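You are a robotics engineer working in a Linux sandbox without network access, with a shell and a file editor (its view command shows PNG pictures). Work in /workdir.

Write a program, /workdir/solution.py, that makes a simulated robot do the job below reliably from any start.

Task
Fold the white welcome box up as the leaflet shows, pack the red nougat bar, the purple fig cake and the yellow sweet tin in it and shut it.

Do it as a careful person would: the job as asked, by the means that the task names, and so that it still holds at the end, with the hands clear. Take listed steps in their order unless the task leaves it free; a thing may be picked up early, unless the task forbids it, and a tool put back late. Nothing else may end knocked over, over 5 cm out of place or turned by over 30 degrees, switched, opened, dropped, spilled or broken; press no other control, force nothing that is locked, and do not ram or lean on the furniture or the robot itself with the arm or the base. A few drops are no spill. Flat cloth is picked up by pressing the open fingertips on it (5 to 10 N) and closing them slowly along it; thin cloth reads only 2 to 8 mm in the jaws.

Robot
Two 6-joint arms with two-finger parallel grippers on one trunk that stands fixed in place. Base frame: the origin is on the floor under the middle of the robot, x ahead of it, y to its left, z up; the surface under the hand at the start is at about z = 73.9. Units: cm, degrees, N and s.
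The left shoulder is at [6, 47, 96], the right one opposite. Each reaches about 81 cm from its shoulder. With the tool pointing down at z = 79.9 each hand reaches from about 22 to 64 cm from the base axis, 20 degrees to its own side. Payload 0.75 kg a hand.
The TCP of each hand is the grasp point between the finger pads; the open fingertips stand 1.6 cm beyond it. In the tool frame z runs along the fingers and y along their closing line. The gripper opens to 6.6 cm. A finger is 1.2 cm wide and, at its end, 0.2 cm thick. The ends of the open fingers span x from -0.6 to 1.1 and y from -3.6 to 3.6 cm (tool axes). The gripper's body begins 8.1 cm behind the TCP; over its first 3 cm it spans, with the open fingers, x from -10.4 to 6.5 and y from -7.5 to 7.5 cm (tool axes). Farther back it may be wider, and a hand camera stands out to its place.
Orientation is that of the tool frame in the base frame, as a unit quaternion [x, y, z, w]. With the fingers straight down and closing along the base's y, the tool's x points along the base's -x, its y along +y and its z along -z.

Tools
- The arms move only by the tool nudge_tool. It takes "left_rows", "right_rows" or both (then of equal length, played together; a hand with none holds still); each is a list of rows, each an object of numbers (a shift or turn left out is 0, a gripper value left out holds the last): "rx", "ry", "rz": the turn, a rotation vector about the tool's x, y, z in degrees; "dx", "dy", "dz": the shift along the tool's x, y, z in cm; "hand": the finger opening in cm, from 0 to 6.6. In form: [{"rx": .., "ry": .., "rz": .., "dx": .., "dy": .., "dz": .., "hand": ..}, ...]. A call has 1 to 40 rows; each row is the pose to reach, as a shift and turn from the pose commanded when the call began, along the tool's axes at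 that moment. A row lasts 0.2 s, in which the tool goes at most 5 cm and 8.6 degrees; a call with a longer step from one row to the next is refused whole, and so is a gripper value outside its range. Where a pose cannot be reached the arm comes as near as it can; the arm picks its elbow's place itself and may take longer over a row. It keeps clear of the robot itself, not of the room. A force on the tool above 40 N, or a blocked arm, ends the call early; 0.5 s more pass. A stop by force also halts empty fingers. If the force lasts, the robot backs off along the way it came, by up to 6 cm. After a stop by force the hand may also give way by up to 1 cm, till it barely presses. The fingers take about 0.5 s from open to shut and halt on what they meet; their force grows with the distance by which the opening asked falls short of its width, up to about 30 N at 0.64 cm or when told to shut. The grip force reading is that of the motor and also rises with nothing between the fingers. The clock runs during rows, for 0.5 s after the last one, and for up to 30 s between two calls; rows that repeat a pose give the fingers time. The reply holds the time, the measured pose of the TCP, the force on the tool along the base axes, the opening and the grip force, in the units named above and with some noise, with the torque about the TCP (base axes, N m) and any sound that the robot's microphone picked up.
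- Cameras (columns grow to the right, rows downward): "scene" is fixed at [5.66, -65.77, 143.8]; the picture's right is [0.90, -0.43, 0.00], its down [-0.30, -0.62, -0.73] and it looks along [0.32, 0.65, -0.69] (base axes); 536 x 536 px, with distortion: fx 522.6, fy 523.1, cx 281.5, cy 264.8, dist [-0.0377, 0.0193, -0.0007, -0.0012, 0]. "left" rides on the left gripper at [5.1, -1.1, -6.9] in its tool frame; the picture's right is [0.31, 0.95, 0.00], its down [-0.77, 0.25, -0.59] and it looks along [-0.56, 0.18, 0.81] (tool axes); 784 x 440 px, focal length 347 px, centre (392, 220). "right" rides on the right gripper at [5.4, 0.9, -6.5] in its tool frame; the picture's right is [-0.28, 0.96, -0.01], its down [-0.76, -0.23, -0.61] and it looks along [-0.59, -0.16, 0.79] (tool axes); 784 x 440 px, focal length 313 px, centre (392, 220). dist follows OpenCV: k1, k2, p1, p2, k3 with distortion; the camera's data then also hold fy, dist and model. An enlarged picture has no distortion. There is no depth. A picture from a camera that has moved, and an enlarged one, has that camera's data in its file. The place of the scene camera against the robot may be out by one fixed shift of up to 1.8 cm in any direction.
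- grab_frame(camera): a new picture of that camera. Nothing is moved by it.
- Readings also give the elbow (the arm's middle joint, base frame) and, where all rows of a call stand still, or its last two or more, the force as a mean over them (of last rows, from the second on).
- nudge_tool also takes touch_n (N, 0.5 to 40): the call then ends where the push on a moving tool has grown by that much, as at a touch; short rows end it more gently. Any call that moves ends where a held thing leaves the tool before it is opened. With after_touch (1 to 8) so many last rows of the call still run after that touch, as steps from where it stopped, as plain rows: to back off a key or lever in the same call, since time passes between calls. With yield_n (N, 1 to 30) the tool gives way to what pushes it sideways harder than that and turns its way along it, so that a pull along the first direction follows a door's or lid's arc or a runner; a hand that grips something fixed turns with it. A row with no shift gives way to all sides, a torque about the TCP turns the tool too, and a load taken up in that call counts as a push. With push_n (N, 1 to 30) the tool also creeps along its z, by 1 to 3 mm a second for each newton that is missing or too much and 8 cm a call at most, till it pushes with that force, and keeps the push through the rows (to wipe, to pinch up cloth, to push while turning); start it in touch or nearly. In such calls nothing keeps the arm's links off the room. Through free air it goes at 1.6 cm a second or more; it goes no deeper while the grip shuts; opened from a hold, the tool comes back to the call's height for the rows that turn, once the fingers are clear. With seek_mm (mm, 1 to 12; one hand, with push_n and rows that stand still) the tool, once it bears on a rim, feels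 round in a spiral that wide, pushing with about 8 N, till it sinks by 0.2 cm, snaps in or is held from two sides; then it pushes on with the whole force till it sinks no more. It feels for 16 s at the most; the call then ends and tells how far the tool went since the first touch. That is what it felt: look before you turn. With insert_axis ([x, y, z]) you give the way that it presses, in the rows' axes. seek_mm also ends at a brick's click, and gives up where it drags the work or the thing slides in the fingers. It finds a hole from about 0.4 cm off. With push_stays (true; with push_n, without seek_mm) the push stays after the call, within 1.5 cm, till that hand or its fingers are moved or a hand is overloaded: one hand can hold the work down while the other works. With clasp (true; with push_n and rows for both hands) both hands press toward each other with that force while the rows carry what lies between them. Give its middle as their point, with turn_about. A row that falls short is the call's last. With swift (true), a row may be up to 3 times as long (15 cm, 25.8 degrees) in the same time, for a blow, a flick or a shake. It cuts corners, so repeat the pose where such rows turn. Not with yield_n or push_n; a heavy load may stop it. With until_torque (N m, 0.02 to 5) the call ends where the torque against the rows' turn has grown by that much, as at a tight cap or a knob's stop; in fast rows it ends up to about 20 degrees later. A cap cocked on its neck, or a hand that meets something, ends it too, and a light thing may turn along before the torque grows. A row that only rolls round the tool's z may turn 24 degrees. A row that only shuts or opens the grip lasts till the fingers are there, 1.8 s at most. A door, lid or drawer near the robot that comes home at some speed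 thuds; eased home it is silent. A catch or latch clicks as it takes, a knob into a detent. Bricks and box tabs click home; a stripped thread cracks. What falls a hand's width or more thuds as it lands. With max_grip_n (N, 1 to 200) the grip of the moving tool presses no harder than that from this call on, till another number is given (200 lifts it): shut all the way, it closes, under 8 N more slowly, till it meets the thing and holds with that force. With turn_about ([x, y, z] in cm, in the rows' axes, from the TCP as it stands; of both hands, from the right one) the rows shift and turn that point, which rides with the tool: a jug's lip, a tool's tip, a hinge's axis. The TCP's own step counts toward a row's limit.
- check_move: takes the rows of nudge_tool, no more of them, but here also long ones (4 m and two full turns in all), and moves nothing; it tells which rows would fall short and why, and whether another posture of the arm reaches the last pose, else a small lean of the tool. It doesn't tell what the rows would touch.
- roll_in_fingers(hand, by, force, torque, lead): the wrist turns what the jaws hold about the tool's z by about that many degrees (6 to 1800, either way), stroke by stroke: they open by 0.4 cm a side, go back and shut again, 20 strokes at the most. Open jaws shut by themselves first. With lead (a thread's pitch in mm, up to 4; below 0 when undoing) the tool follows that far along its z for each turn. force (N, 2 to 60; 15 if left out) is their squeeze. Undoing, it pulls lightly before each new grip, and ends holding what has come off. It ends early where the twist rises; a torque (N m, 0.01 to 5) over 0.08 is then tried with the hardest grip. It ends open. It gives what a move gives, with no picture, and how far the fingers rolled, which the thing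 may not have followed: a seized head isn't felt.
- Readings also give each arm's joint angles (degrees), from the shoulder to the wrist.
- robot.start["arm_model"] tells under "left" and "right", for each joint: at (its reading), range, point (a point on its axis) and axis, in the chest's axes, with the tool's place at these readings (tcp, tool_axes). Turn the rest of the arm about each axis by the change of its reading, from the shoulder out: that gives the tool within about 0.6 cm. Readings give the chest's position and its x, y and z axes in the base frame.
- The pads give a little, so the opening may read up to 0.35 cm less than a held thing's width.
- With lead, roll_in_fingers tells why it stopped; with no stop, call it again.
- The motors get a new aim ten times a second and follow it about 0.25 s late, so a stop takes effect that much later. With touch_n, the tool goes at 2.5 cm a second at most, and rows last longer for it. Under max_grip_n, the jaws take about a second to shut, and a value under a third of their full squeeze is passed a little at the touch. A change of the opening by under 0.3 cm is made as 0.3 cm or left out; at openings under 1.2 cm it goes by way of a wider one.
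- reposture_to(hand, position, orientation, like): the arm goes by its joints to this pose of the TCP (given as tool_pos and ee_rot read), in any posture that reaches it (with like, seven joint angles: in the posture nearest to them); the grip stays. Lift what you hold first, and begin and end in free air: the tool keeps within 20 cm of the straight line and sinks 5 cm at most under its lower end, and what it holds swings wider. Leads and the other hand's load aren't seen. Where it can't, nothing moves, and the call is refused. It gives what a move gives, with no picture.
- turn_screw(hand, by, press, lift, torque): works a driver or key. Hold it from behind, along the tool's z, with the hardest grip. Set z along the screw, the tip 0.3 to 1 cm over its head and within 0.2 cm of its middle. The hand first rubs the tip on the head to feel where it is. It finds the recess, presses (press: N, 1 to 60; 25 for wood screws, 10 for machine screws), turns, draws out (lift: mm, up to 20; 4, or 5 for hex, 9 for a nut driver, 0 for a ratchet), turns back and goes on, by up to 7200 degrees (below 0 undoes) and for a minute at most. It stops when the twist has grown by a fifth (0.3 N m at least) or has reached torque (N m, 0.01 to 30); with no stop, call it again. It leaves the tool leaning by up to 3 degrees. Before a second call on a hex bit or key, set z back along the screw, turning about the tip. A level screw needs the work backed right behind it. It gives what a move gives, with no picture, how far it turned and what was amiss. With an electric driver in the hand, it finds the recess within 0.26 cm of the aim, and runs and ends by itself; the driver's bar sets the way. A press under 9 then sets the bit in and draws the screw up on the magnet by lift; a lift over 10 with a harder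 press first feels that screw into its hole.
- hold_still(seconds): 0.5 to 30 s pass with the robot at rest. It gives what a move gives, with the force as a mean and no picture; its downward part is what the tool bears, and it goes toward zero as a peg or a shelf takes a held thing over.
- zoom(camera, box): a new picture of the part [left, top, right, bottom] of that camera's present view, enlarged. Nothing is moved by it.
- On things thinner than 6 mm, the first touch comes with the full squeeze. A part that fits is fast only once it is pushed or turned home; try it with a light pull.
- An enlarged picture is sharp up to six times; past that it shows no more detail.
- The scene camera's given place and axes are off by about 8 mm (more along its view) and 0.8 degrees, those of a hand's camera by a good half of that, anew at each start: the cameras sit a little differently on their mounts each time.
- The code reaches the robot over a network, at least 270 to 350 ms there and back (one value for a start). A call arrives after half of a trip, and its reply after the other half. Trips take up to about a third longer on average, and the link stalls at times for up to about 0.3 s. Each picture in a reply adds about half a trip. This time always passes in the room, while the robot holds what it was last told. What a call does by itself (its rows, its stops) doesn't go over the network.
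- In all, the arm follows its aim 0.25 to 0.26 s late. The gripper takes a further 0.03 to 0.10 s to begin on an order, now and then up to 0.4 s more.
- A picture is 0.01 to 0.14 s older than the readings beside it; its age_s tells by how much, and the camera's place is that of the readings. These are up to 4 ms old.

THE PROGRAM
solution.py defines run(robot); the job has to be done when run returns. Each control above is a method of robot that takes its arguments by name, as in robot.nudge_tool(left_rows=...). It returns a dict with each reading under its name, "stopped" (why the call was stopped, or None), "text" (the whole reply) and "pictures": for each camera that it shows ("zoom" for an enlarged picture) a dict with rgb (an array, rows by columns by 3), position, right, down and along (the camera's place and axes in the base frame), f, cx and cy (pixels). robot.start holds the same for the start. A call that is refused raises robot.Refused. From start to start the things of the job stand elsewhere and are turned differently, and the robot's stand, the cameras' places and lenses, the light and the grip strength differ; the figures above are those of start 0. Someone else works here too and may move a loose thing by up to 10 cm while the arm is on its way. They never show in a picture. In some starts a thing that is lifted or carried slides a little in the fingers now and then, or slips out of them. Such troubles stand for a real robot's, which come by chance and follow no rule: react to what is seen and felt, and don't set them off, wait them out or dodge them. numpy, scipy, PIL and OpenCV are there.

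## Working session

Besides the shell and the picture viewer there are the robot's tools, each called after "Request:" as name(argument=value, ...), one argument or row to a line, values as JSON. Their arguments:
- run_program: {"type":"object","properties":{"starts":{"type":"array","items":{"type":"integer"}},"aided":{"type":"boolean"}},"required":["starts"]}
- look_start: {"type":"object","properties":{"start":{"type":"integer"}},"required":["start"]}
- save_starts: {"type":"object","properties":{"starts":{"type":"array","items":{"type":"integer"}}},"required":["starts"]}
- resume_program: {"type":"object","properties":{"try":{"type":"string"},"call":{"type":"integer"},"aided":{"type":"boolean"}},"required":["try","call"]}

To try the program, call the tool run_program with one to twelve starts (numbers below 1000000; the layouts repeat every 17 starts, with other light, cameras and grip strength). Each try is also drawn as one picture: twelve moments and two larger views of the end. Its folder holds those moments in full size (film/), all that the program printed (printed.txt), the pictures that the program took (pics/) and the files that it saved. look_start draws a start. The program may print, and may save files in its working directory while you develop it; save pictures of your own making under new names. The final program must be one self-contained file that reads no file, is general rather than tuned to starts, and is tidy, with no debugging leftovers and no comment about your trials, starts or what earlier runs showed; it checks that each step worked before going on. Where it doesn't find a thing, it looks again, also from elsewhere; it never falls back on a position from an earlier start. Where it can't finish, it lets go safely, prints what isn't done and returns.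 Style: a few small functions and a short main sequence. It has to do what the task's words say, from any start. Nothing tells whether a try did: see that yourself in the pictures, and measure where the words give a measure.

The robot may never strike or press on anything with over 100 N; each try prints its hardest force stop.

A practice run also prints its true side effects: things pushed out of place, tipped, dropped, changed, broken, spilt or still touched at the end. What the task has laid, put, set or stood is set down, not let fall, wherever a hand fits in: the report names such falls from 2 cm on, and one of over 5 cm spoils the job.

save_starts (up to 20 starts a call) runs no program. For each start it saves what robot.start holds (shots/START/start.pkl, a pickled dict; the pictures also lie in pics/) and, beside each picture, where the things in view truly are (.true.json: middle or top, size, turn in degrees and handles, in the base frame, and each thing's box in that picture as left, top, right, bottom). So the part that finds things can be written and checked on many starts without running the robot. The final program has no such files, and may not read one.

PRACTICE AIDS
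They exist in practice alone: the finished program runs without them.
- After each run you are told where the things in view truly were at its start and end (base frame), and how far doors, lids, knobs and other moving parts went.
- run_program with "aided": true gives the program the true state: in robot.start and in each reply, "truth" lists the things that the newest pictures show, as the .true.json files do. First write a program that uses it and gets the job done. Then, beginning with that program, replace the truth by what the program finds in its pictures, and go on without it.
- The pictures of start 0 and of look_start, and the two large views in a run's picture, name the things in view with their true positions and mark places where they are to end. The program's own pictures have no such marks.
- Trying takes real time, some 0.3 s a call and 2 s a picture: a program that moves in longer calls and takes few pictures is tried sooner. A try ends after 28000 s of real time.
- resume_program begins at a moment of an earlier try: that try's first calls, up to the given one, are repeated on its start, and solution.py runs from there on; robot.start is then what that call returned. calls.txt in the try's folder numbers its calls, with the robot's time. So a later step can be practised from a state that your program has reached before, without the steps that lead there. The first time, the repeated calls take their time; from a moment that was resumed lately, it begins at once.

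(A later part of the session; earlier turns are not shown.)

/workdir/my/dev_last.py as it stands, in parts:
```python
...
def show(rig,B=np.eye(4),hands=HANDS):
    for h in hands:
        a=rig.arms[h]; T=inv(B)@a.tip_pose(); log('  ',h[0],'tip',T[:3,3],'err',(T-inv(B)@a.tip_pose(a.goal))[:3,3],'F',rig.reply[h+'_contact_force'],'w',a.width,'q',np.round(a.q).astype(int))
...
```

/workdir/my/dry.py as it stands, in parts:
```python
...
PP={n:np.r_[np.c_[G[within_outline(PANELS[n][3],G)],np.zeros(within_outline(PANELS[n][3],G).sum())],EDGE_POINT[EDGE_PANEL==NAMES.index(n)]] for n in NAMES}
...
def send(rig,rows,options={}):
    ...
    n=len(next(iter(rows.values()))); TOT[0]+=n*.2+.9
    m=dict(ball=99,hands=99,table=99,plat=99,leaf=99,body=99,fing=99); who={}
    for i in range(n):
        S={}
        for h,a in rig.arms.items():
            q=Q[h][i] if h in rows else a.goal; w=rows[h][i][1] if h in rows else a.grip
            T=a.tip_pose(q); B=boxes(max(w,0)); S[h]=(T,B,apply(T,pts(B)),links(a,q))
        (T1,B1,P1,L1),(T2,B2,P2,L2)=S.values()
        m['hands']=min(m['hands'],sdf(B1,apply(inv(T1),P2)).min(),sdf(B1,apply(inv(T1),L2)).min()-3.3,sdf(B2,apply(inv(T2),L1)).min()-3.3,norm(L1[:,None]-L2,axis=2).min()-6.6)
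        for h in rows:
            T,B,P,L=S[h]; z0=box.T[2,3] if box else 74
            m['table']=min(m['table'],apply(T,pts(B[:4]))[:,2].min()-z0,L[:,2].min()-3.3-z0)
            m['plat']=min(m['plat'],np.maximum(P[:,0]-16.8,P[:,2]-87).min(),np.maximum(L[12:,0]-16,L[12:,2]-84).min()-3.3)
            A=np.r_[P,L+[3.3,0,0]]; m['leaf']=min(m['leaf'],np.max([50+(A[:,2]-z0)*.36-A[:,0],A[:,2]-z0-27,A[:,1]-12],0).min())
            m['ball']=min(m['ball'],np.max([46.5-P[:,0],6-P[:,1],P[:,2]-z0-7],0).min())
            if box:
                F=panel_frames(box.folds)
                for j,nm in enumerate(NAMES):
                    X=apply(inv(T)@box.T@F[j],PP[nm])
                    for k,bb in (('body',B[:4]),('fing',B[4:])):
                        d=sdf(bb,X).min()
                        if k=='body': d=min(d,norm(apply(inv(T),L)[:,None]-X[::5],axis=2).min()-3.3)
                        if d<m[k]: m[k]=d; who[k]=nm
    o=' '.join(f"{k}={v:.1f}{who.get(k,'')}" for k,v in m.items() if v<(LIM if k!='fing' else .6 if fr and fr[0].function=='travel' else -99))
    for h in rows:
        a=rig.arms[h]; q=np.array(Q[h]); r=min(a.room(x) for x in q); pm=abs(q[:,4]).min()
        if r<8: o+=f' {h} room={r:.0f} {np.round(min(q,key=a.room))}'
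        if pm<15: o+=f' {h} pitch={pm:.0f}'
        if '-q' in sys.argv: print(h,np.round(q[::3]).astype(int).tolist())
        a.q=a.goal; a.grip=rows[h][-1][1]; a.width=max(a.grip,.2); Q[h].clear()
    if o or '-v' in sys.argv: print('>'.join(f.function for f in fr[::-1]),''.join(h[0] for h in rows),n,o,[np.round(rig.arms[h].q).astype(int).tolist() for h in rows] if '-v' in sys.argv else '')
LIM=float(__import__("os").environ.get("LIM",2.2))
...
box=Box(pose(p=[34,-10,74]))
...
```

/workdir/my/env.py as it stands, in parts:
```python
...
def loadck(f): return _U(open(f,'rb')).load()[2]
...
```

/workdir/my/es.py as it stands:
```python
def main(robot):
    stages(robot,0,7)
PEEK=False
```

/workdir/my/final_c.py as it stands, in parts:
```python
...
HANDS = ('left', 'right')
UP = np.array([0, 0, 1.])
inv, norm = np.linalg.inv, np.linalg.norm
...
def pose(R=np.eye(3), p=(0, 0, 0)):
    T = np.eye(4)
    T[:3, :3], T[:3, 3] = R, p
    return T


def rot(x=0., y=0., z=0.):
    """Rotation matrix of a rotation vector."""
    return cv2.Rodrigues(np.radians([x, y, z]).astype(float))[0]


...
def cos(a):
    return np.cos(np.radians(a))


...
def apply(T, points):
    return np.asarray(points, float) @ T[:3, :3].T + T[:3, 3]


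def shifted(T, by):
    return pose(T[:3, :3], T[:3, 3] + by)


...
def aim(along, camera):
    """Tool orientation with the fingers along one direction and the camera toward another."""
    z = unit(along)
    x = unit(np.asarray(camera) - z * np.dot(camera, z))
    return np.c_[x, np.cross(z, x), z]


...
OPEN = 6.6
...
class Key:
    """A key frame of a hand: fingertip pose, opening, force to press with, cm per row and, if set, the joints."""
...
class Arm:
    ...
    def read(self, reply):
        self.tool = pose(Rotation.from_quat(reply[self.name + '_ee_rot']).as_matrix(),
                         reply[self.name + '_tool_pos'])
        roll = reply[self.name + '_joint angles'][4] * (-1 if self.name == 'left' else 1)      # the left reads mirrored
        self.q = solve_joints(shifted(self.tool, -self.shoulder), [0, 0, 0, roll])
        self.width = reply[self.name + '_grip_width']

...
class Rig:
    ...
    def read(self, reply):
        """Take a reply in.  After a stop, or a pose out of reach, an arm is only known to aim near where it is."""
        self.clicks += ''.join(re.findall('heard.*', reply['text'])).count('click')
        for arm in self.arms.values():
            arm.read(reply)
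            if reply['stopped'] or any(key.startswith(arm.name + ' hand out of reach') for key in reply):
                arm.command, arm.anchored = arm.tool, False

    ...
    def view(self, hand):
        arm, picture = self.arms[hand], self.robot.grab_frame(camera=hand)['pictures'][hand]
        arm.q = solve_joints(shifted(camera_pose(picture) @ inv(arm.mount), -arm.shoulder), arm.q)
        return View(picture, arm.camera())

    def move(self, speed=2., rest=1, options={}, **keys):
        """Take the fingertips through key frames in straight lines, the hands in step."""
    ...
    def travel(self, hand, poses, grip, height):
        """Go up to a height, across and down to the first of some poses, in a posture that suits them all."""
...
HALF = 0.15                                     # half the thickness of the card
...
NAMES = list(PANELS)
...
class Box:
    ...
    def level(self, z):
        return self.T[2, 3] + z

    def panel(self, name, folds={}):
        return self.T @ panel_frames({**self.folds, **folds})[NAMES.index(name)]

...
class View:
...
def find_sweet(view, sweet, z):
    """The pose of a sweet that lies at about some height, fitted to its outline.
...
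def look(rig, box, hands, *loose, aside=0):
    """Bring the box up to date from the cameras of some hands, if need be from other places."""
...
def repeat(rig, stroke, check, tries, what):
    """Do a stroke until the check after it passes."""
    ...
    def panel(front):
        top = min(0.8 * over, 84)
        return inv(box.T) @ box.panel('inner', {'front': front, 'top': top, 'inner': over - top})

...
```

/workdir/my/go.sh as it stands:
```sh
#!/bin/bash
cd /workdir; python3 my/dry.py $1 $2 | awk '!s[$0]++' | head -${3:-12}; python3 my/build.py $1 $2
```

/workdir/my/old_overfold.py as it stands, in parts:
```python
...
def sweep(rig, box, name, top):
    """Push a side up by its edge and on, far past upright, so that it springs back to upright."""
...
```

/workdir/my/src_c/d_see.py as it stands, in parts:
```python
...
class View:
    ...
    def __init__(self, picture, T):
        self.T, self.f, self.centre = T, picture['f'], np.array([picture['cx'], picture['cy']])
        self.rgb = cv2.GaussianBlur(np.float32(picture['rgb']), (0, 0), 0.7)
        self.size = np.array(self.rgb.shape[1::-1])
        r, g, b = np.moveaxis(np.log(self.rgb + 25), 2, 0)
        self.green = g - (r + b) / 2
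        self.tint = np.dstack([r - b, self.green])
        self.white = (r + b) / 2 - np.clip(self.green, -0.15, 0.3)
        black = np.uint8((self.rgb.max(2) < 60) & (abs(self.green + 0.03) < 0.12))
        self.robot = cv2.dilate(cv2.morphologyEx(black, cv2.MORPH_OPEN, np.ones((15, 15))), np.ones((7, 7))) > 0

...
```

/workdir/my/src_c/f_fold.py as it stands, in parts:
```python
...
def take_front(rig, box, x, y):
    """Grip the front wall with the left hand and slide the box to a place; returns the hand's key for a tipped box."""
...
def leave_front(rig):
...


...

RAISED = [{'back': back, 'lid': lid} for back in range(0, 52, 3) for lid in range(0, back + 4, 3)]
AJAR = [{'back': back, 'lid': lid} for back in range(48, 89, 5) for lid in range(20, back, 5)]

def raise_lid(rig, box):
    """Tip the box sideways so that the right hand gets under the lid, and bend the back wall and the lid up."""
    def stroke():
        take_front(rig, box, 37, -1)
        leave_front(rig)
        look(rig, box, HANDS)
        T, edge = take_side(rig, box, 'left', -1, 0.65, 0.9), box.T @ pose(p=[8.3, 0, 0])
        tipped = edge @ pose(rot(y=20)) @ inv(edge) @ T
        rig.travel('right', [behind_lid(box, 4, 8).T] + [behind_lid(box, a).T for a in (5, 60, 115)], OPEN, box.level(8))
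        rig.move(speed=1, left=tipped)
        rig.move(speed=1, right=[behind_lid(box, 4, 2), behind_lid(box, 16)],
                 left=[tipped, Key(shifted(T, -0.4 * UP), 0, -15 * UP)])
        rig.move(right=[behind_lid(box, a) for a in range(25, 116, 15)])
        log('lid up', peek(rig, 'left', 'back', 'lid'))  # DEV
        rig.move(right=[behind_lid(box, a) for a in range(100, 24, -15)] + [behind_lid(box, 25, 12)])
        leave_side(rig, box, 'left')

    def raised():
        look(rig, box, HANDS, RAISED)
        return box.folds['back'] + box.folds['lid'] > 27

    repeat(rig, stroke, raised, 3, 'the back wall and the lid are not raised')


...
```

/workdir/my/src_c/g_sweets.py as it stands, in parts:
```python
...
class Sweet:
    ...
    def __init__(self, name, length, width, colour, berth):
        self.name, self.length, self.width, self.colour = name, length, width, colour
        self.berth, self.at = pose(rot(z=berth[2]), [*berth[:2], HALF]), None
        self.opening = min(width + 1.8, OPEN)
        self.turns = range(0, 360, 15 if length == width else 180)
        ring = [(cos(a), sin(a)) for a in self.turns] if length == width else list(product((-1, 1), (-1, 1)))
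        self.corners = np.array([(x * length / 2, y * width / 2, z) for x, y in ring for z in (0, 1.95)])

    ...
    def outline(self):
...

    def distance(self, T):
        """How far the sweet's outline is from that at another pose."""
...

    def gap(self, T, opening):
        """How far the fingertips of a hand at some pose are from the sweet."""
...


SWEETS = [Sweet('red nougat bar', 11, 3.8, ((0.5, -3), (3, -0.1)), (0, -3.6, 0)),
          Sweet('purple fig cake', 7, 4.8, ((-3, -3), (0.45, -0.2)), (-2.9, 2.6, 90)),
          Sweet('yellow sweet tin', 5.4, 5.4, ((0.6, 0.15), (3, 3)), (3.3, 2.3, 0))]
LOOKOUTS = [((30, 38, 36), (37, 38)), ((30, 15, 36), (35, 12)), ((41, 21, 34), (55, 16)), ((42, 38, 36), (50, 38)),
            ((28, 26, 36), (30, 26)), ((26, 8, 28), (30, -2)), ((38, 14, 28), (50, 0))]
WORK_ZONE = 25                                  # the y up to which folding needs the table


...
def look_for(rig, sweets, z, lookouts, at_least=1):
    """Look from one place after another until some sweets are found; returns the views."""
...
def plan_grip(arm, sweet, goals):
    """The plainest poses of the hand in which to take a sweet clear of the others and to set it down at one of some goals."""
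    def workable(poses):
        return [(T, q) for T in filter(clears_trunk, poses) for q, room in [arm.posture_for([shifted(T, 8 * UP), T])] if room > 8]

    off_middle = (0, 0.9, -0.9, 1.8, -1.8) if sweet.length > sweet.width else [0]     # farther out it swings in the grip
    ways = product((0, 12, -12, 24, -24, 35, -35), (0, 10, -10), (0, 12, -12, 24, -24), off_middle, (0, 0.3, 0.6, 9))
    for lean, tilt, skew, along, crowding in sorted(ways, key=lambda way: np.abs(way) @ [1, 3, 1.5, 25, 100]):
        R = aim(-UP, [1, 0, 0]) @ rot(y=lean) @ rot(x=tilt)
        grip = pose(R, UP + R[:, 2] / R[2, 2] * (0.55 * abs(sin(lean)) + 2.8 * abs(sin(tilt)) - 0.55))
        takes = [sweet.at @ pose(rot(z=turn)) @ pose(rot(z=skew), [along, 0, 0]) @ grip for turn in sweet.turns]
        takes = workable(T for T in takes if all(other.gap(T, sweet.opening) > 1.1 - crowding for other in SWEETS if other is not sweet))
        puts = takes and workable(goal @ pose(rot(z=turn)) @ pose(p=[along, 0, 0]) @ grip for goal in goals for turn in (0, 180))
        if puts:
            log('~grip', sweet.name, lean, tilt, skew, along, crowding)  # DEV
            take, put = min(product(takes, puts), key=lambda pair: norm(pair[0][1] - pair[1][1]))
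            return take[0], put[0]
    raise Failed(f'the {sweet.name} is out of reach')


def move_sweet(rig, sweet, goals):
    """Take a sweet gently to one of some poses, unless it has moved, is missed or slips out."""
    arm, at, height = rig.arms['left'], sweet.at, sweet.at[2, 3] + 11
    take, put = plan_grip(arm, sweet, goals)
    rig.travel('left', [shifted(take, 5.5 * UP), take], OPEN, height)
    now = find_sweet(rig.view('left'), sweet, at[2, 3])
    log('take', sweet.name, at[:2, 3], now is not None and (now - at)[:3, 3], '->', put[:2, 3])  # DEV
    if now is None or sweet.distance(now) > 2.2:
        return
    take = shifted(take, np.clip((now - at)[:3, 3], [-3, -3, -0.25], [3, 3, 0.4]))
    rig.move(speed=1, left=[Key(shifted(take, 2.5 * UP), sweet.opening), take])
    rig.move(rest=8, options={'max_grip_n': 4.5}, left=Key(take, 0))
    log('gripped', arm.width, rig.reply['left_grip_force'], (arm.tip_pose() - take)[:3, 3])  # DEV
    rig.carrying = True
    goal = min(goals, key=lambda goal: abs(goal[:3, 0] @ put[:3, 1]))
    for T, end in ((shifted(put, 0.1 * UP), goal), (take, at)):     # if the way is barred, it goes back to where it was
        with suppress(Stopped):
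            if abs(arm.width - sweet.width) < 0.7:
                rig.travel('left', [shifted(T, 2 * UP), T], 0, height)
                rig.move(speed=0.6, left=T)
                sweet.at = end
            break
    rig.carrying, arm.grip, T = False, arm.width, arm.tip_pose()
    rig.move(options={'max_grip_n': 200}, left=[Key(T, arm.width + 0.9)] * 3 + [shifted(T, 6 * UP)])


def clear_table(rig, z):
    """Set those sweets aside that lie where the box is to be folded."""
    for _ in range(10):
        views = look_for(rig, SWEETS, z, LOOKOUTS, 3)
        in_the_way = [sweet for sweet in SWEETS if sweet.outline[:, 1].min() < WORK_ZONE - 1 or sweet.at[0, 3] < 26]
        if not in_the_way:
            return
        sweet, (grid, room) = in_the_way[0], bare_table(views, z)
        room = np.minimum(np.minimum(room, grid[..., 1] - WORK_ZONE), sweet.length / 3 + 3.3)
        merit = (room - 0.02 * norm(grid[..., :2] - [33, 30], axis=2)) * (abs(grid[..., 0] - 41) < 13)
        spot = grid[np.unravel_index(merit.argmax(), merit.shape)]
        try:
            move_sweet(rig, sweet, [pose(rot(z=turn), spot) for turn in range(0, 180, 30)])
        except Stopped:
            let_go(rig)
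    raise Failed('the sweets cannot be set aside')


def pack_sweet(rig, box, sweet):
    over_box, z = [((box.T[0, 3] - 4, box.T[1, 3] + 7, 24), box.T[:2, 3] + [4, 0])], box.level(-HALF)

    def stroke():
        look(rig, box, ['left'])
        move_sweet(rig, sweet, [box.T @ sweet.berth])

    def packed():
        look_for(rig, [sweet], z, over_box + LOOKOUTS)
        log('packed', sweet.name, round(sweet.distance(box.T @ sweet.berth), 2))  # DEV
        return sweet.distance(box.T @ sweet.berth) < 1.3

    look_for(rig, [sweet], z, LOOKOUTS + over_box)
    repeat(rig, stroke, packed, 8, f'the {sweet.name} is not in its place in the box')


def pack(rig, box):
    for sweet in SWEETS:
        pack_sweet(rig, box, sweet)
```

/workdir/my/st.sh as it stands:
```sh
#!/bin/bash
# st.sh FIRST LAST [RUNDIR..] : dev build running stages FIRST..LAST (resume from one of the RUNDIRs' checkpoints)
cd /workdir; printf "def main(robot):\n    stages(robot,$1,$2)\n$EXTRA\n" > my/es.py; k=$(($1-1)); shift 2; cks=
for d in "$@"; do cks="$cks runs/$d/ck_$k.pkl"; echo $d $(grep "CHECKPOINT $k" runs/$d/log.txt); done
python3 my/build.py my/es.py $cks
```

View /workdir/my/m.png

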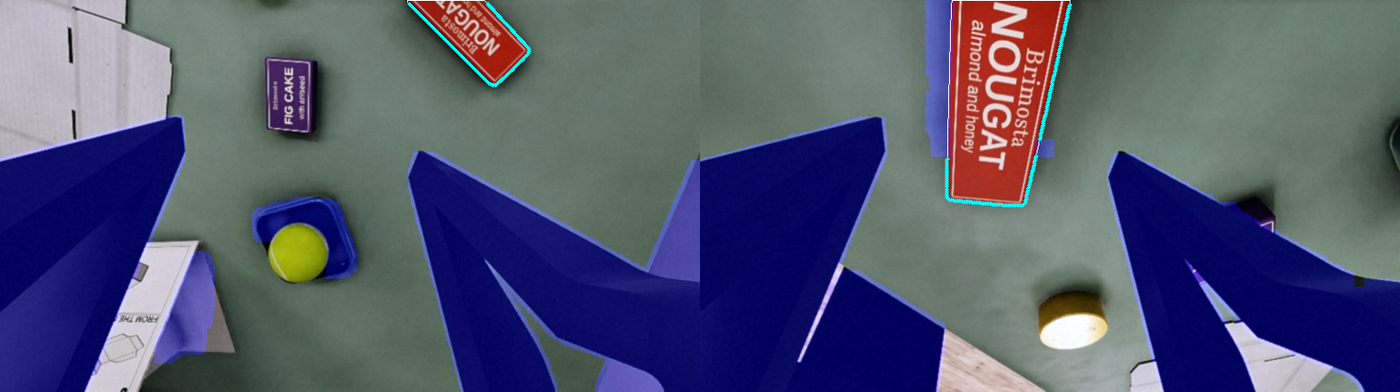

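```bash
cd /workdir && python3 - <<'E'
s=open('my/dry.py').read()
s=s.replace("            m['ball']=","            LOW.append(P[P[:,2]<z0+3.2][:,:2]); MID.append(P[P[:,2]<z0+7.5][:,:2])\n            m['ball']=").replace("            if box:\n","            if box and i==0: BL.append(np.concatenate([apply(box.panel(nm),PP[nm][::7]) for nm in NAMES])[:,:2])\n            if 0:\n").replace("Q={h","LOW=[];MID=[];BL=[];Q={h").replace("        m['hands']=min","        if 0: m['hands']=min").replace("    if o or '-v'","    if '-v'")
s+='''
for n,L in (('low',LOW),('mid',MID),('blank',BL)):
    P=np.concatenate(L); print(n,{x:round(float(P[abs(P[:,0]-x)<1,1].max())) for x in range(18,60,2) if (abs(P[:,0]-x)<1).any()})
'''
open('my/sweep.py','w').write(s)
E
timeout 500 python3 my/sweep.py 1 5 runs/078_start212/ck_0.pkl | tail -3; timeout 500 python3 my/sweep.py 7 7 runs/078_start212/ck_0.pkl | tail -3
python3 - <<'E'
import glob,numpy as np
from PIL import Image
r={}
for d in glob.glob('/workdir/runs/0[7-9]*'):
    for h in ('left','right'):
        fs=[f for f in sorted(glob.glob(f'{d}/pics/*_{h}.png')) if '/000_' not in f][:3]
        if len(fs)==3: r[d.split('start')[-1]+h[0]]=int(np.mean([np.percentile(np.array(Image.open(f).convert('RGB')).max(2),95) for f in fs]))
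s=sorted(r.items(),key=lambda k:k[1]); print(len(s),s[:14],s[len(s)//2],s[-3:])
E
```

```text
low {22: -7, 24: 2, 26: 3, 28: 6, 30: 23, 32: 23, 34: 23, 36: 10, 38: 10, 40: 18, 42: 18, 44: 8, 46: 3, 48: -7, 50: -18}
mid {20: 5, 22: 5, 24: 20, 26: 20, 28: 22, 30: 24, 32: 24, 34: 24, 36: 22, 38: 22, 40: 23, 42: 23, 44: 23, 46: 6, 48: 6, 50: -6, 52: -26}
blank {20: 2, 22: 4, 24: 4, 26: 10, 28: 11, 30: 11, 32: 10, 34: 10, 36: 11, 38: 11, 40: 10, 42: 10, 44: 9, 46: 8, 48: 4, 50: -25}
low {26: 4, 28: 4, 30: 4, 32: -19, 34: -11, 38: -19, 40: -11}
mid {24: 20, 26: 20, 28: 20, 30: 20, 32: 20, 34: -10, 36: 11, 38: 11, 40: 11, 42: -10, 44: -16}
blank {20: 2, 22: 4, 24: 4, 26: 9, 28: 10, 30: 10, 32: 9, 34: 9, 36: 9, 38: 10, 40: 10, 42: 9, 44: 8, 46: 8, 48: 2}
186 [('409l', 128), ('130r', 147), ('218r', 177), ('1l', 179), ('119r', 179), ('110r', 188), ('224r', 189), ('406l', 191), ('309r', 195), ('116l', 195), ('8r', 196), ('330r', 197), ('221r', 198), ('110l', 199)] ('301l', 228) [('9r', 255), ('122r', 255), ('409r', 255)]
```

```bash
cd /workdir && cat my/tev.py; sed -n 1,16p src/e_track.py; sed -n 82,101p src/e_track.py; sed -n '/    def shut():/,$p' src/f_fold.py; nproc; python3 - <<'E'
import glob,numpy as np
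from PIL import Image
r={}
for d in glob.glob('/workdir/runs/0[7-9]*'):
    for h in ('left','right'):
        fs=[f for f in sorted(glob.glob(f'{d}/pics/*_{h}.png')) if '/000_' not in f][::6]
        if len(fs)>=3: r[d.split('/')[-1].replace('start','')+h[0]]=[int(np.percentile(np.array(Image.open(f).convert('RGB'))[::4,::4].max(2),80)) for f in fs]
s=sorted(((int(np.median(v)),min(v),k) for k,v in r.items())); print(s[:22],s[len(s)//2])
E
```

```text
"""tev.py RUNDIR.. : rerun the tracker on recorded tracks, list the bad ones"""
exec(open('/workdir/my/trk.py').read())
import multiprocessing as mp
cv2.setNumThreads(1)
SH=[0]
def seen(box,share,loose): SH[0]=share
_cf=choose_folds
def choose_folds(box,*a): _cf(box,*a); SH[1:]=[dict(box.folds)]
def work(r):
    views=views_of(r); box=Box(r['before'][0]); loose=[n for g in r['groups'] for n in g[0]]
    box.folds={**r['before'][1],**{n:a for n,a in r['t'].items() if n not in loose and abs(a-r['before'][1][n])>8}}
    t0=time.time(); ok=track(box,views,r['groups'],[]); names=[n for n in loose if n in r['t'] or n=='back']
    T={**box.folds,**{n:r['full'][n] for n in names}}
    return r['d'],r['n'],ok,SH[0],np.r_[box.T[:2,3]-r['b']['centre'][:2],wrap(rotvec(box.T)[2]-r['b']['yaw']+180)] if r['b'] else np.full(3,np.nan),fold_err(box.folds,T,names) if names else 0,' '.join('%s=%.0f>%.0f/%.0f'%(n,SH[1][n],box.folds[n],T[n]) for n in names if abs(box.folds[n]-T[n])>4),time.time()-t0
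R=[]
for d in sys.argv[1:]:
    rs=loadtracks(d); known={}
    for r in rs: known.update(r['t']); r['full']=dict(known)
    for a,b in zip(rs[::-1][1:],rs[::-1]):
        if 'back' not in a['t'] and a['t'].get('lid',0)>3: a['full']['back']=min(b['full']['back'],31)
    R+=rs
with mp.Pool(2) as p: O=p.map(work,R,1)
for d in sys.argv[1:]:
    o=[x for x in O if x[0]==d]; E=np.array([x[4] for x in o]); m=np.nanmedian(E,0)
    print(d,len(o),'pose sd',np.nanstd(np.clip(E-m,-2,2),0),'fold',round(np.mean([min(x[5],3) for x in o]),2),'share',np.percentile([x[3] for x in o],[0,5,50]),'t',round(np.mean([x[7] for x in o]),1))
    for x in o:
        if not x[2] or x[5]>1 or norm((x[4]-m)[:2])>.5: print('  ',x[1],round(x[3],2),x[4]-m,round(x[5],1),x[6])
def find_fingertips(view, brightest, arm):
    """The middle of the open fingertips in the tool frame, from what stays dark in all of a hand's views."""
    corners, found = np.array([[0.55, side * (OPEN / 2 + 0.05), 0] for side in (-1, 1)]), []
    for corner in corners + TIP:
        at, across = view.project([corner, corner + [0, 1, 0]], arm.mount)
        low = np.maximum(at.astype(int) - 70, 0)
        patch = brightest[low[1]:low[1] + 140, low[0]:low[0] + 140]
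        dark = np.uint8(patch < np.mean(np.percentile(patch, [3, 80])))
        _, labels, stats, _ = cv2.connectedComponentsWithStats(cv2.morphologyEx(dark, cv2.MORPH_OPEN, np.ones((9, 9))))
        body = cv2.dilate(np.uint8(labels == 1 + stats[1:, 4].argmax()), np.ones((13, 13)))
        pixels, outward = np.argwhere(body & dark)[:, ::-1] + low + 0.5, unit(across - at)[::-1] * [1, -1]
        found.append(pixels[pixels @ outward > max(pixels @ outward) - 1.5].mean(0) + 0.7 * outward)
    fit = least_squares(lambda tip: (view.project(corners + tip, arm.mount) - found).ravel(), TIP)
    log('tip', arm.name, fit.x - TIP, fit.fun)  # DEV
    return fit.x if abs(fit.fun).max() < 3 and norm(fit.x - TIP) < 3 else None

def track(box, views, groups, doubtful):
    """Bring the box up to date; each group lists the states that some of its creases may be in.  True if it fits.

    A weak fit counts only if it agrees with a doubtful one from other views; else it joins those."""
    before, loose, others = (box.T, dict(box.folds)), [name for choices in groups for name in choices[0]], list(doubtful)
    for far in (False, True):
        if far:
            box.T = search_place(box, views, loose, 16, 40, 7)
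        box.T = search_place(box, views, loose, 3.5, 12, 3)
        choose_folds(box, views, groups, loose)
        share = fit_box(box, views, loose)
        seen(box, share, loose)  # DEV
        shape = edge_points(box.T @ panel_frames(box.folds))
        confirmed = any(abs(shape - other).max() < 1.2 for other in others)
        if share > (0.36 if not confirmed else 0.28 if loose else 0.2):
            return True
        doubtful.append(shape)
        box.T, box.folds = before[0], dict(before[1])
    return False

    def shut():
        look(rig, box, HANDS, RAISED + AJAR + [{'back': 88, 'lid': 94, 'flap': 86}])
        return box.folds['back'] + box.folds['lid'] > 177

    look(rig, box, HANDS, RAISED)
    repeat(rig, stroke, shut, 3, 'the lid does not stay shut')
2
[(76, 69, '091_409l'), (120, 101, '074_116l'), (128, 117, '070_1l'), (129, 109, '075_130r'), (130, 114, '091_406l'), (134, 113, '074_110l'), (134, 116, '075_110l'), (134, 128, '073_15l'), (135, 104, '075_104l'), (135, 121, '078_221l'), (138, 104, '071_4l'), (143, 110, '075_134l'), (143, 121, '079_305l'), (143, 122, '075_130l'), (143, 132, '076_202l'), (144, 124, '078_204l'), (144, 133, '079_309l'), (146, 101, '072_12l'), (146, 128, '088_321l'), (147, 136, '091_403l'), (149, 96, '073_12l'), (149, 119, '079_307l')] (187, 163, '072_10l')
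```

```bash
cd /workdir && python3 - <<'E'
p='src/d_see.py'; s=open(p).read()
s=s.replace("""(0, 0), 0.7)
        self.size""","""(0, 0), 0.7)
        self.rgb *= max(125 / (1 + np.percentile(self.rgb.max(2), 80)), 1)      # a dark picture is brightened
        self.size""")
open(p,'w').write(s)

p='src/g_sweets.py'; s=open(p).read()
def sub(a,b):
    global s
    assert s.count(a)==1,a
    s=s.replace(a,b)
sub("""        self.opening = min(width + 1.8, OPEN)
""","")
sub("""WORK_ZONE = 25                                  # the y up to which folding needs the table
""","")
sub('''    """The plainest poses of the hand in which to take a sweet clear of the others and to set it down at one of some goals."""''',
    '''    """The plainest opening and poses in which to take a sweet clear of the others and to set it down at one of some goals."""''')
sub("""    ways = product((0, 12, -12, 24, -24, 35, -35), (0, 10, -10), (0, 12, -12, 24, -24), off_middle, (0, 0.3, 0.6, 9))
""","""    skews = [a for a in (0, 12, -12, 24, -24, 36, -36) if sweet.width / cos(a) < 5.6]
    ways = product((0, 12, -12, 24, -24, 35, -35), (0, 10, -10), skews, off_middle, (0, 0.3, 0.6, 9))
""")
sub("""        R = aim(-UP, [1, 0, 0]) @ rot(y=lean) @ rot(x=tilt)
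""","""        R, opening = aim(-UP, [1, 0, 0]) @ rot(y=lean) @ rot(x=tilt), min(sweet.width / cos(skew) + 1.8, OPEN)
""")
sub("other.gap(T, sweet.opening)","other.gap(T, opening)")
sub("            return take[0], put[0]","            return opening, take[0], put[0]")
sub("""sweet.at[2, 3] + 11
    take, put = plan_grip(arm, sweet, goals)
    rig.travel('left', [shifted(take, 5.5 * UP), take], OPEN, height)
    now = find_sweet(rig.view('left'), sweet, at[2, 3])
""","""sweet.at[2, 3] + 13
    opening, take, put = plan_grip(arm, sweet, goals)
    for above in (5.5, 9, 14):
        rig.travel('left', [shifted(take, above * UP), take], OPEN, height)
        now = find_sweet(rig.view('left'), sweet, at[2, 3])
        if now is not None:
            break
""")
sub("Key(shifted(take, 2.5 * UP), sweet.opening)","Key(shifted(take, 2.5 * UP), opening)")
sub('''def clear_table(rig, z):''','''def out_of_the_way(points):
    """How far points lie outside the part of the table that the folding needs."""
    x, y = points[..., 0], points[..., 1]
    return np.maximum(y - 25, np.minimum(x - 48, y - 14))


def clear_table(rig, z):''')
sub("sweet.outline[:, 1].min() < WORK_ZONE - 1","out_of_the_way(sweet.outline).min() < -1")
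sub("grid[..., 1] - WORK_ZONE","out_of_the_way(grid)")
sub("""        merit = (room - 0.02 * norm(grid[..., :2] - [33, 30], axis=2)) * (abs(grid[..., 0] - 41) < 13)
""","""        handy = (grid[..., 0] > 28) & (norm(grid - rig.arms['left'].shoulder, axis=2) < 62)
        merit = (room - 0.02 * norm(grid[..., :2] - [33, 30], axis=2)) * handy
""")
s=s[:s.index("def pack_sweet")]+'''def pack_sweet(rig, box, sweet):
    def stroke():
        move_sweet(rig, sweet, [box.T @ sweet.berth])

    def packed():
        look(rig, box, ['left'])
        x, y = box.T[:2, 3]
        look_for(rig, [sweet], box.level(-HALF), [((x - 4, y + 7, 24), (x + 4, y))] + LOOKOUTS)
        log('packed', sweet.name, round(sweet.distance(box.T @ sweet.berth), 2))  # DEV
        return sweet.distance(box.T @ sweet.berth) < 1.3

    if not packed():
        repeat(rig, stroke, packed, 8, f'the {sweet.name} is not in its place in the box')


'''+s[s.index("def pack(rig"):]
open(p,'w').write(s)
E
cat > my/t2.py <<'E'
exec(open('/workdir/my/env.py').read())
rig=loadck('runs/078_start212/ck_0.pkl')[0]; arm=rig.arms['left']
W=[None]
def log(*a): W[0]=a[2:]
goals=[pose(rot(z=t),[36,33,73.85]) for t in range(0,180,30)]
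def go(s,x,y,a):
    for o in SWEETS: o.at=pose(p=[40,70,73.85])
    s.at=pose(rot(z=a),[x,y,73.85])
    try: plan_grip(arm,s,goals); return '%d/%d/%d'%W[0][:3]
    except Failed: return 'FAIL'
for s in SWEETS[:2]:
    for x in (19.5,21,22.5):
        print(s.name[:6],x,' '.join('%10s'%go(s,x,22,a) for a in (0,30,50,70,80,90,100,120)))
print([go(SWEETS[2],x,22,0) for x in (18.5,19.5,21)])
for s in SWEETS[:2]:
    for x,y in ((55,5),(57,4),(59,3)):
        print(s.name[:6],x,y,' '.join('%10s'%go(s,x,y,a) for a in (0,25,40,50,60,75,100,140)))
E
time python3 my/t2.py
```

```text
red no 19.5     35/0/0   35/-10/0 35/-10/-12 35/-10/-24 35/-10/-36       FAIL   35/10/36   35/10/12
red no 21     35/0/0     35/0/0   35/0/-12 35/-10/-12   35/0/-36   35/10/36    35/0/36    35/10/0
red no 22.5     24/0/0     24/0/0     35/0/0   24/0/-24   35/0/-24    35/0/36    35/0/24    24/0/12
purple 19.5     35/0/0   35/-10/0 35/-10/-12 35/-10/-24       FAIL       FAIL       FAIL   35/10/12
purple 21     35/0/0     35/0/0   35/0/-12 35/-10/-12 35/-10/-24       FAIL   35/10/24    35/10/0
purple 22.5     24/0/0     24/0/0     35/0/0   24/0/-24   35/0/-24   24/10/24    35/0/24    24/0/12
['FAIL', '35/0/0', '35/0/0']
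red no 55 5     35/0/0   24/-10/0   35/0/-36   24/10/24 -35/-10/12    24/10/0     35/0/0    -24/0/0
red no 57 4   35/0/-12 35/-10/-12 35/-10/-24   35/10/36 -35/-10/24   35/10/12    35/0/12    -35/0/0
red no 59 3   35/-10/0 35/-10/-24       FAIL       FAIL       FAIL   35/10/36    35/10/0    -35/0/0
purple 55 5     35/0/0   24/-10/0 24/-10/-24   24/10/24 -35/-10/12    24/10/0     35/0/0    -24/0/0
purple 57 4   35/0/-12 35/-10/-12 35/-10/-24       FAIL -35/-10/24   35/10/12    35/0/12    -35/0/0
purple 59 3   35/-10/0 35/-10/-24       FAIL       FAIL       FAIL   35/10/24    35/10/0    -35/0/0
real	0m36.613s
user	0m36.291s
sys	0m0.102s
```

```bash
cd /workdir && python3 - <<'E'
def sub(a,b):
    global s
    assert s.count(a)==1,a
    s=s.replace(a,b)
p='src/g_sweets.py'; s=open(p).read()
i,j=s.index('def move_sweet'),s.index("    take = shifted(take, np.clip(")
s=s[:i]+'''def approach(rig, sweet, goals):
    """Bring the left hand over a sweet, following it if it has moved; returns the grip, or None if it does not show."""
    z = sweet.at[2, 3]
    for above in (5.5, 5.5, 9, 14):
        opening, take, put = plan_grip(rig.arms['left'], sweet, goals)
        rig.travel('left', [shifted(take, above * UP), take], OPEN, z + 11)
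        now = find_sweet(rig.view('left'), sweet, z)
        log('take', sweet.name, sweet.at[:2, 3], now is not None and (now - sweet.at)[:3, 3], '->', put[:2, 3])  # DEV
        if now is not None:
            if sweet.distance(now) < 2.2:
                return opening, shifted(take, np.clip((now - sweet.at)[:3, 3], [-3, -3, -0.25], [3, 3, 0.4])), put
            sweet.at = shifted(now, (z - now[2, 3]) * UP)
    return None


def move_sweet(rig, sweet, goals):
    """Take a sweet gently to one of some poses, unless it is missed or slips out."""
    arm, grip = rig.arms['left'], approach(rig, sweet, goals)
    if grip is None:
        return
    opening, take, put = grip
'''+s[s.index("    rig.move(speed=1, left=[Key(shifted(take, 2.5"):]
sub("(take, at)):     # if","(take, sweet.at)):     # if")
sub("[shifted(T, 2 * UP), T], 0, height)","[shifted(T, 2 * UP), T], 0, sweet.at[2, 3] + 13)")
open(p,'w').write(s)

p='src/f_fold.py'; s=open(p).read()
sub('''def raise_lid(rig, box):''','''def fetch(rig, box):
    """Slide the box by its front wall to where both hands reach the lid."""
    take_front(rig, box, *LID_PLACE)
    leave_front(rig)
    look(rig, box, HANDS)


def raise_lid(rig, box):''')
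sub("""        take_front(rig, box, 37, -1)
        leave_front(rig)
        look(rig, box, HANDS)
""","""        fetch(rig, box)
""")
sub("RAISED = [","LID_PLACE = (37, -1)\nRAISED = [")
sub("""    def stroke():
        start = box.folds['back']""","""    def stroke():
        if norm(box.T[:2, 3] - LID_PLACE) > 6:
            fetch(rig, box)
        start = box.folds['back']""")
open(p,'w').write(s)
E
sed -n '/^def approach/,/^def pack_sweet/p' src/g_sweets.py; for d in runs/088_* runs/078_*; do grep -A1 'CHECKPOINT 6' $d/log.txt | tail -1 | cut -c1-60; done | grep see | awk '{printf "%s %s %s %s; ", $4,$5,$6,$7}'
```

```text
def approach(rig, sweet, goals):
    """Bring the left hand over a sweet, following it if it has moved; returns the grip, or None if it does not show."""
    z = sweet.at[2, 3]
    for above in (5.5, 5.5, 9, 14):
        opening, take, put = plan_grip(rig.arms['left'], sweet, goals)
        rig.travel('left', [shifted(take, above * UP), take], OPEN, z + 11)
        now = find_sweet(rig.view('left'), sweet, z)
        log('take', sweet.name, sweet.at[:2, 3], now is not None and (now - sweet.at)[:3, 3], '->', put[:2, 3])  # DEV
        if now is not None:
            if sweet.distance(now) < 2.2:
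                return opening, shifted(take, np.clip((now - sweet.at)[:3, 3], [-3, -3, -0.25], [3, 3, 0.4])), put
            sweet.at = shifted(now, (z - now[2, 3]) * UP)
    return None


def move_sweet(rig, sweet, goals):
    """Take a sweet gently to one of some poses, unless it is missed or slips out."""
    arm, grip = rig.arms['left'], approach(rig, sweet, goals)
    if grip is None:
        return
    opening, take, put = grip
    rig.move(speed=1, left=[Key(shifted(take, 2.5 * UP), opening), take])
    rig.move(rest=8, options={'max_grip_n': 4.5}, left=Key(take, 0))
    log('gripped', arm.width, rig.reply['left_grip_force'], (arm.tip_pose() - take)[:3, 3])  # DEV
    rig.carrying = True
    goal = min(goals, key=lambda goal: abs(goal[:3, 0] @ put[:3, 1]))
    for T, end in ((shifted(put, 0.1 * UP), goal), (take, sweet.at)):     # if the way is barred, it goes back to where it was
        with suppress(Stopped):
            if abs(arm.width - sweet.width) < 0.7:
                rig.travel('left', [shifted(T, 2 * UP), T], 0, sweet.at[2, 3] + 13)
                rig.move(speed=0.6, left=T)
                sweet.at = end
            break
    rig.carrying, arm.grip, T = False, arm.width, arm.tip_pose()
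    rig.move(options={'max_grip_n': 200}, left=[Key(T, arm.width + 0.9)] * 3 + [shifted(T, 6 * UP)])


def out_of_the_way(points):
    """How far points lie outside the part of the table that the folding needs."""
    x, y = points[..., 0], points[..., 1]
    return np.maximum(y - 25, np.minimum(x - 48, y - 14))


def clear_table(rig, z):
    """Set those sweets aside that lie where the box is to be folded."""
    for _ in range(10):
        views = look_for(rig, SWEETS, z, LOOKOUTS, 3)
        in_the_way = [sweet for sweet in SWEETS if out_of_the_way(sweet.outline).min() < -1 or sweet.at[0, 3] < 26]
        if not in_the_way:
            return
        sweet, (grid, room) = in_the_way[0], bare_table(views, z)
        room = np.minimum(np.minimum(room, out_of_the_way(grid)), sweet.length / 3 + 3.3)
        handy = (grid[..., 0] > 28) & (norm(grid - rig.arms['left'].shoulder, axis=2) < 62)
        merit = (room - 0.02 * norm(grid[..., :2] - [33, 30], axis=2)) * handy
        spot = grid[np.unravel_index(merit.argmax(), merit.shape)]
        try:
            move_sweet(rig, sweet, [pose(rot(z=turn), spot) for turn in range(0, 180, 30)])
        except Stopped:
            let_go(rig)
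    raise Failed('the sweets cannot be set aside')


def pack_sweet(rig, box, sweet):
[36.81 -0.73] 0.6 err; [37.06 -0.93] 1.5 err; [36.87 -0.13] 1.0 err; [36.68 -0.81] 1.5 err; [36.79 -0.55] 1.1 err; [36.49 -0.93] 1.8 err; [36.81 -0.26] 1.1 err; [37.18 -0.68] 1.3 err; [36.89 -0.24] 1.8 err; [37.08 -0.5 ] 1.1; [37.05 -0.56] 0.9 err; [37.43 -0.38] 1.0 err; [36.74 -0.56] 1.1 err; [36.53 -0.34] 1.7 err; [36.95 -0.3 ] 1.8; [36.95 -0.68] 1.4 err; [36.78 -0.73] 0.7 err; [36.8 -0.86] 0.9 err; [37.1 -0.57] 0.9 err; [37.02 -0.96] 2.1 err; [37.14 -0.89] 1.1 err; [37.29 -0.27] 0.1 err; 
```

```bash
cd /workdir && python3 - <<'E'
p='src/f_fold.py'; s=open(p).read()
s=s.replace("""        if norm(box.T[:2, 3] - LID_PLACE) > 6:
            fetch(rig, box)
        start""","        start")
s=s.replace("""    look(rig, box, HANDS, RAISED)
    repeat(rig, stroke, shut""","""    look(rig, box, HANDS, RAISED)
    if norm(box.T[:2, 3] - LID_PLACE) > 4:
        fetch(rig, box)
    repeat(rig, stroke, shut""")
open(p,'w').write(s)
E
tail -8 src/f_fold.py; EXTRA="PEEK=False" my/st.sh 0 7
```

```text
    def shut():
        look(rig, box, HANDS, RAISED + AJAR + [{'back': 88, 'lid': 94, 'flap': 86}])
        return box.folds['back'] + box.folds['lid'] > 177

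    look(rig, box, HANDS, RAISED)
    if norm(box.T[:2, 3] - LID_PLACE) > 4:
        fetch(rig, box)
    repeat(rig, stroke, shut, 3, 'the lid does not stay shut')
```

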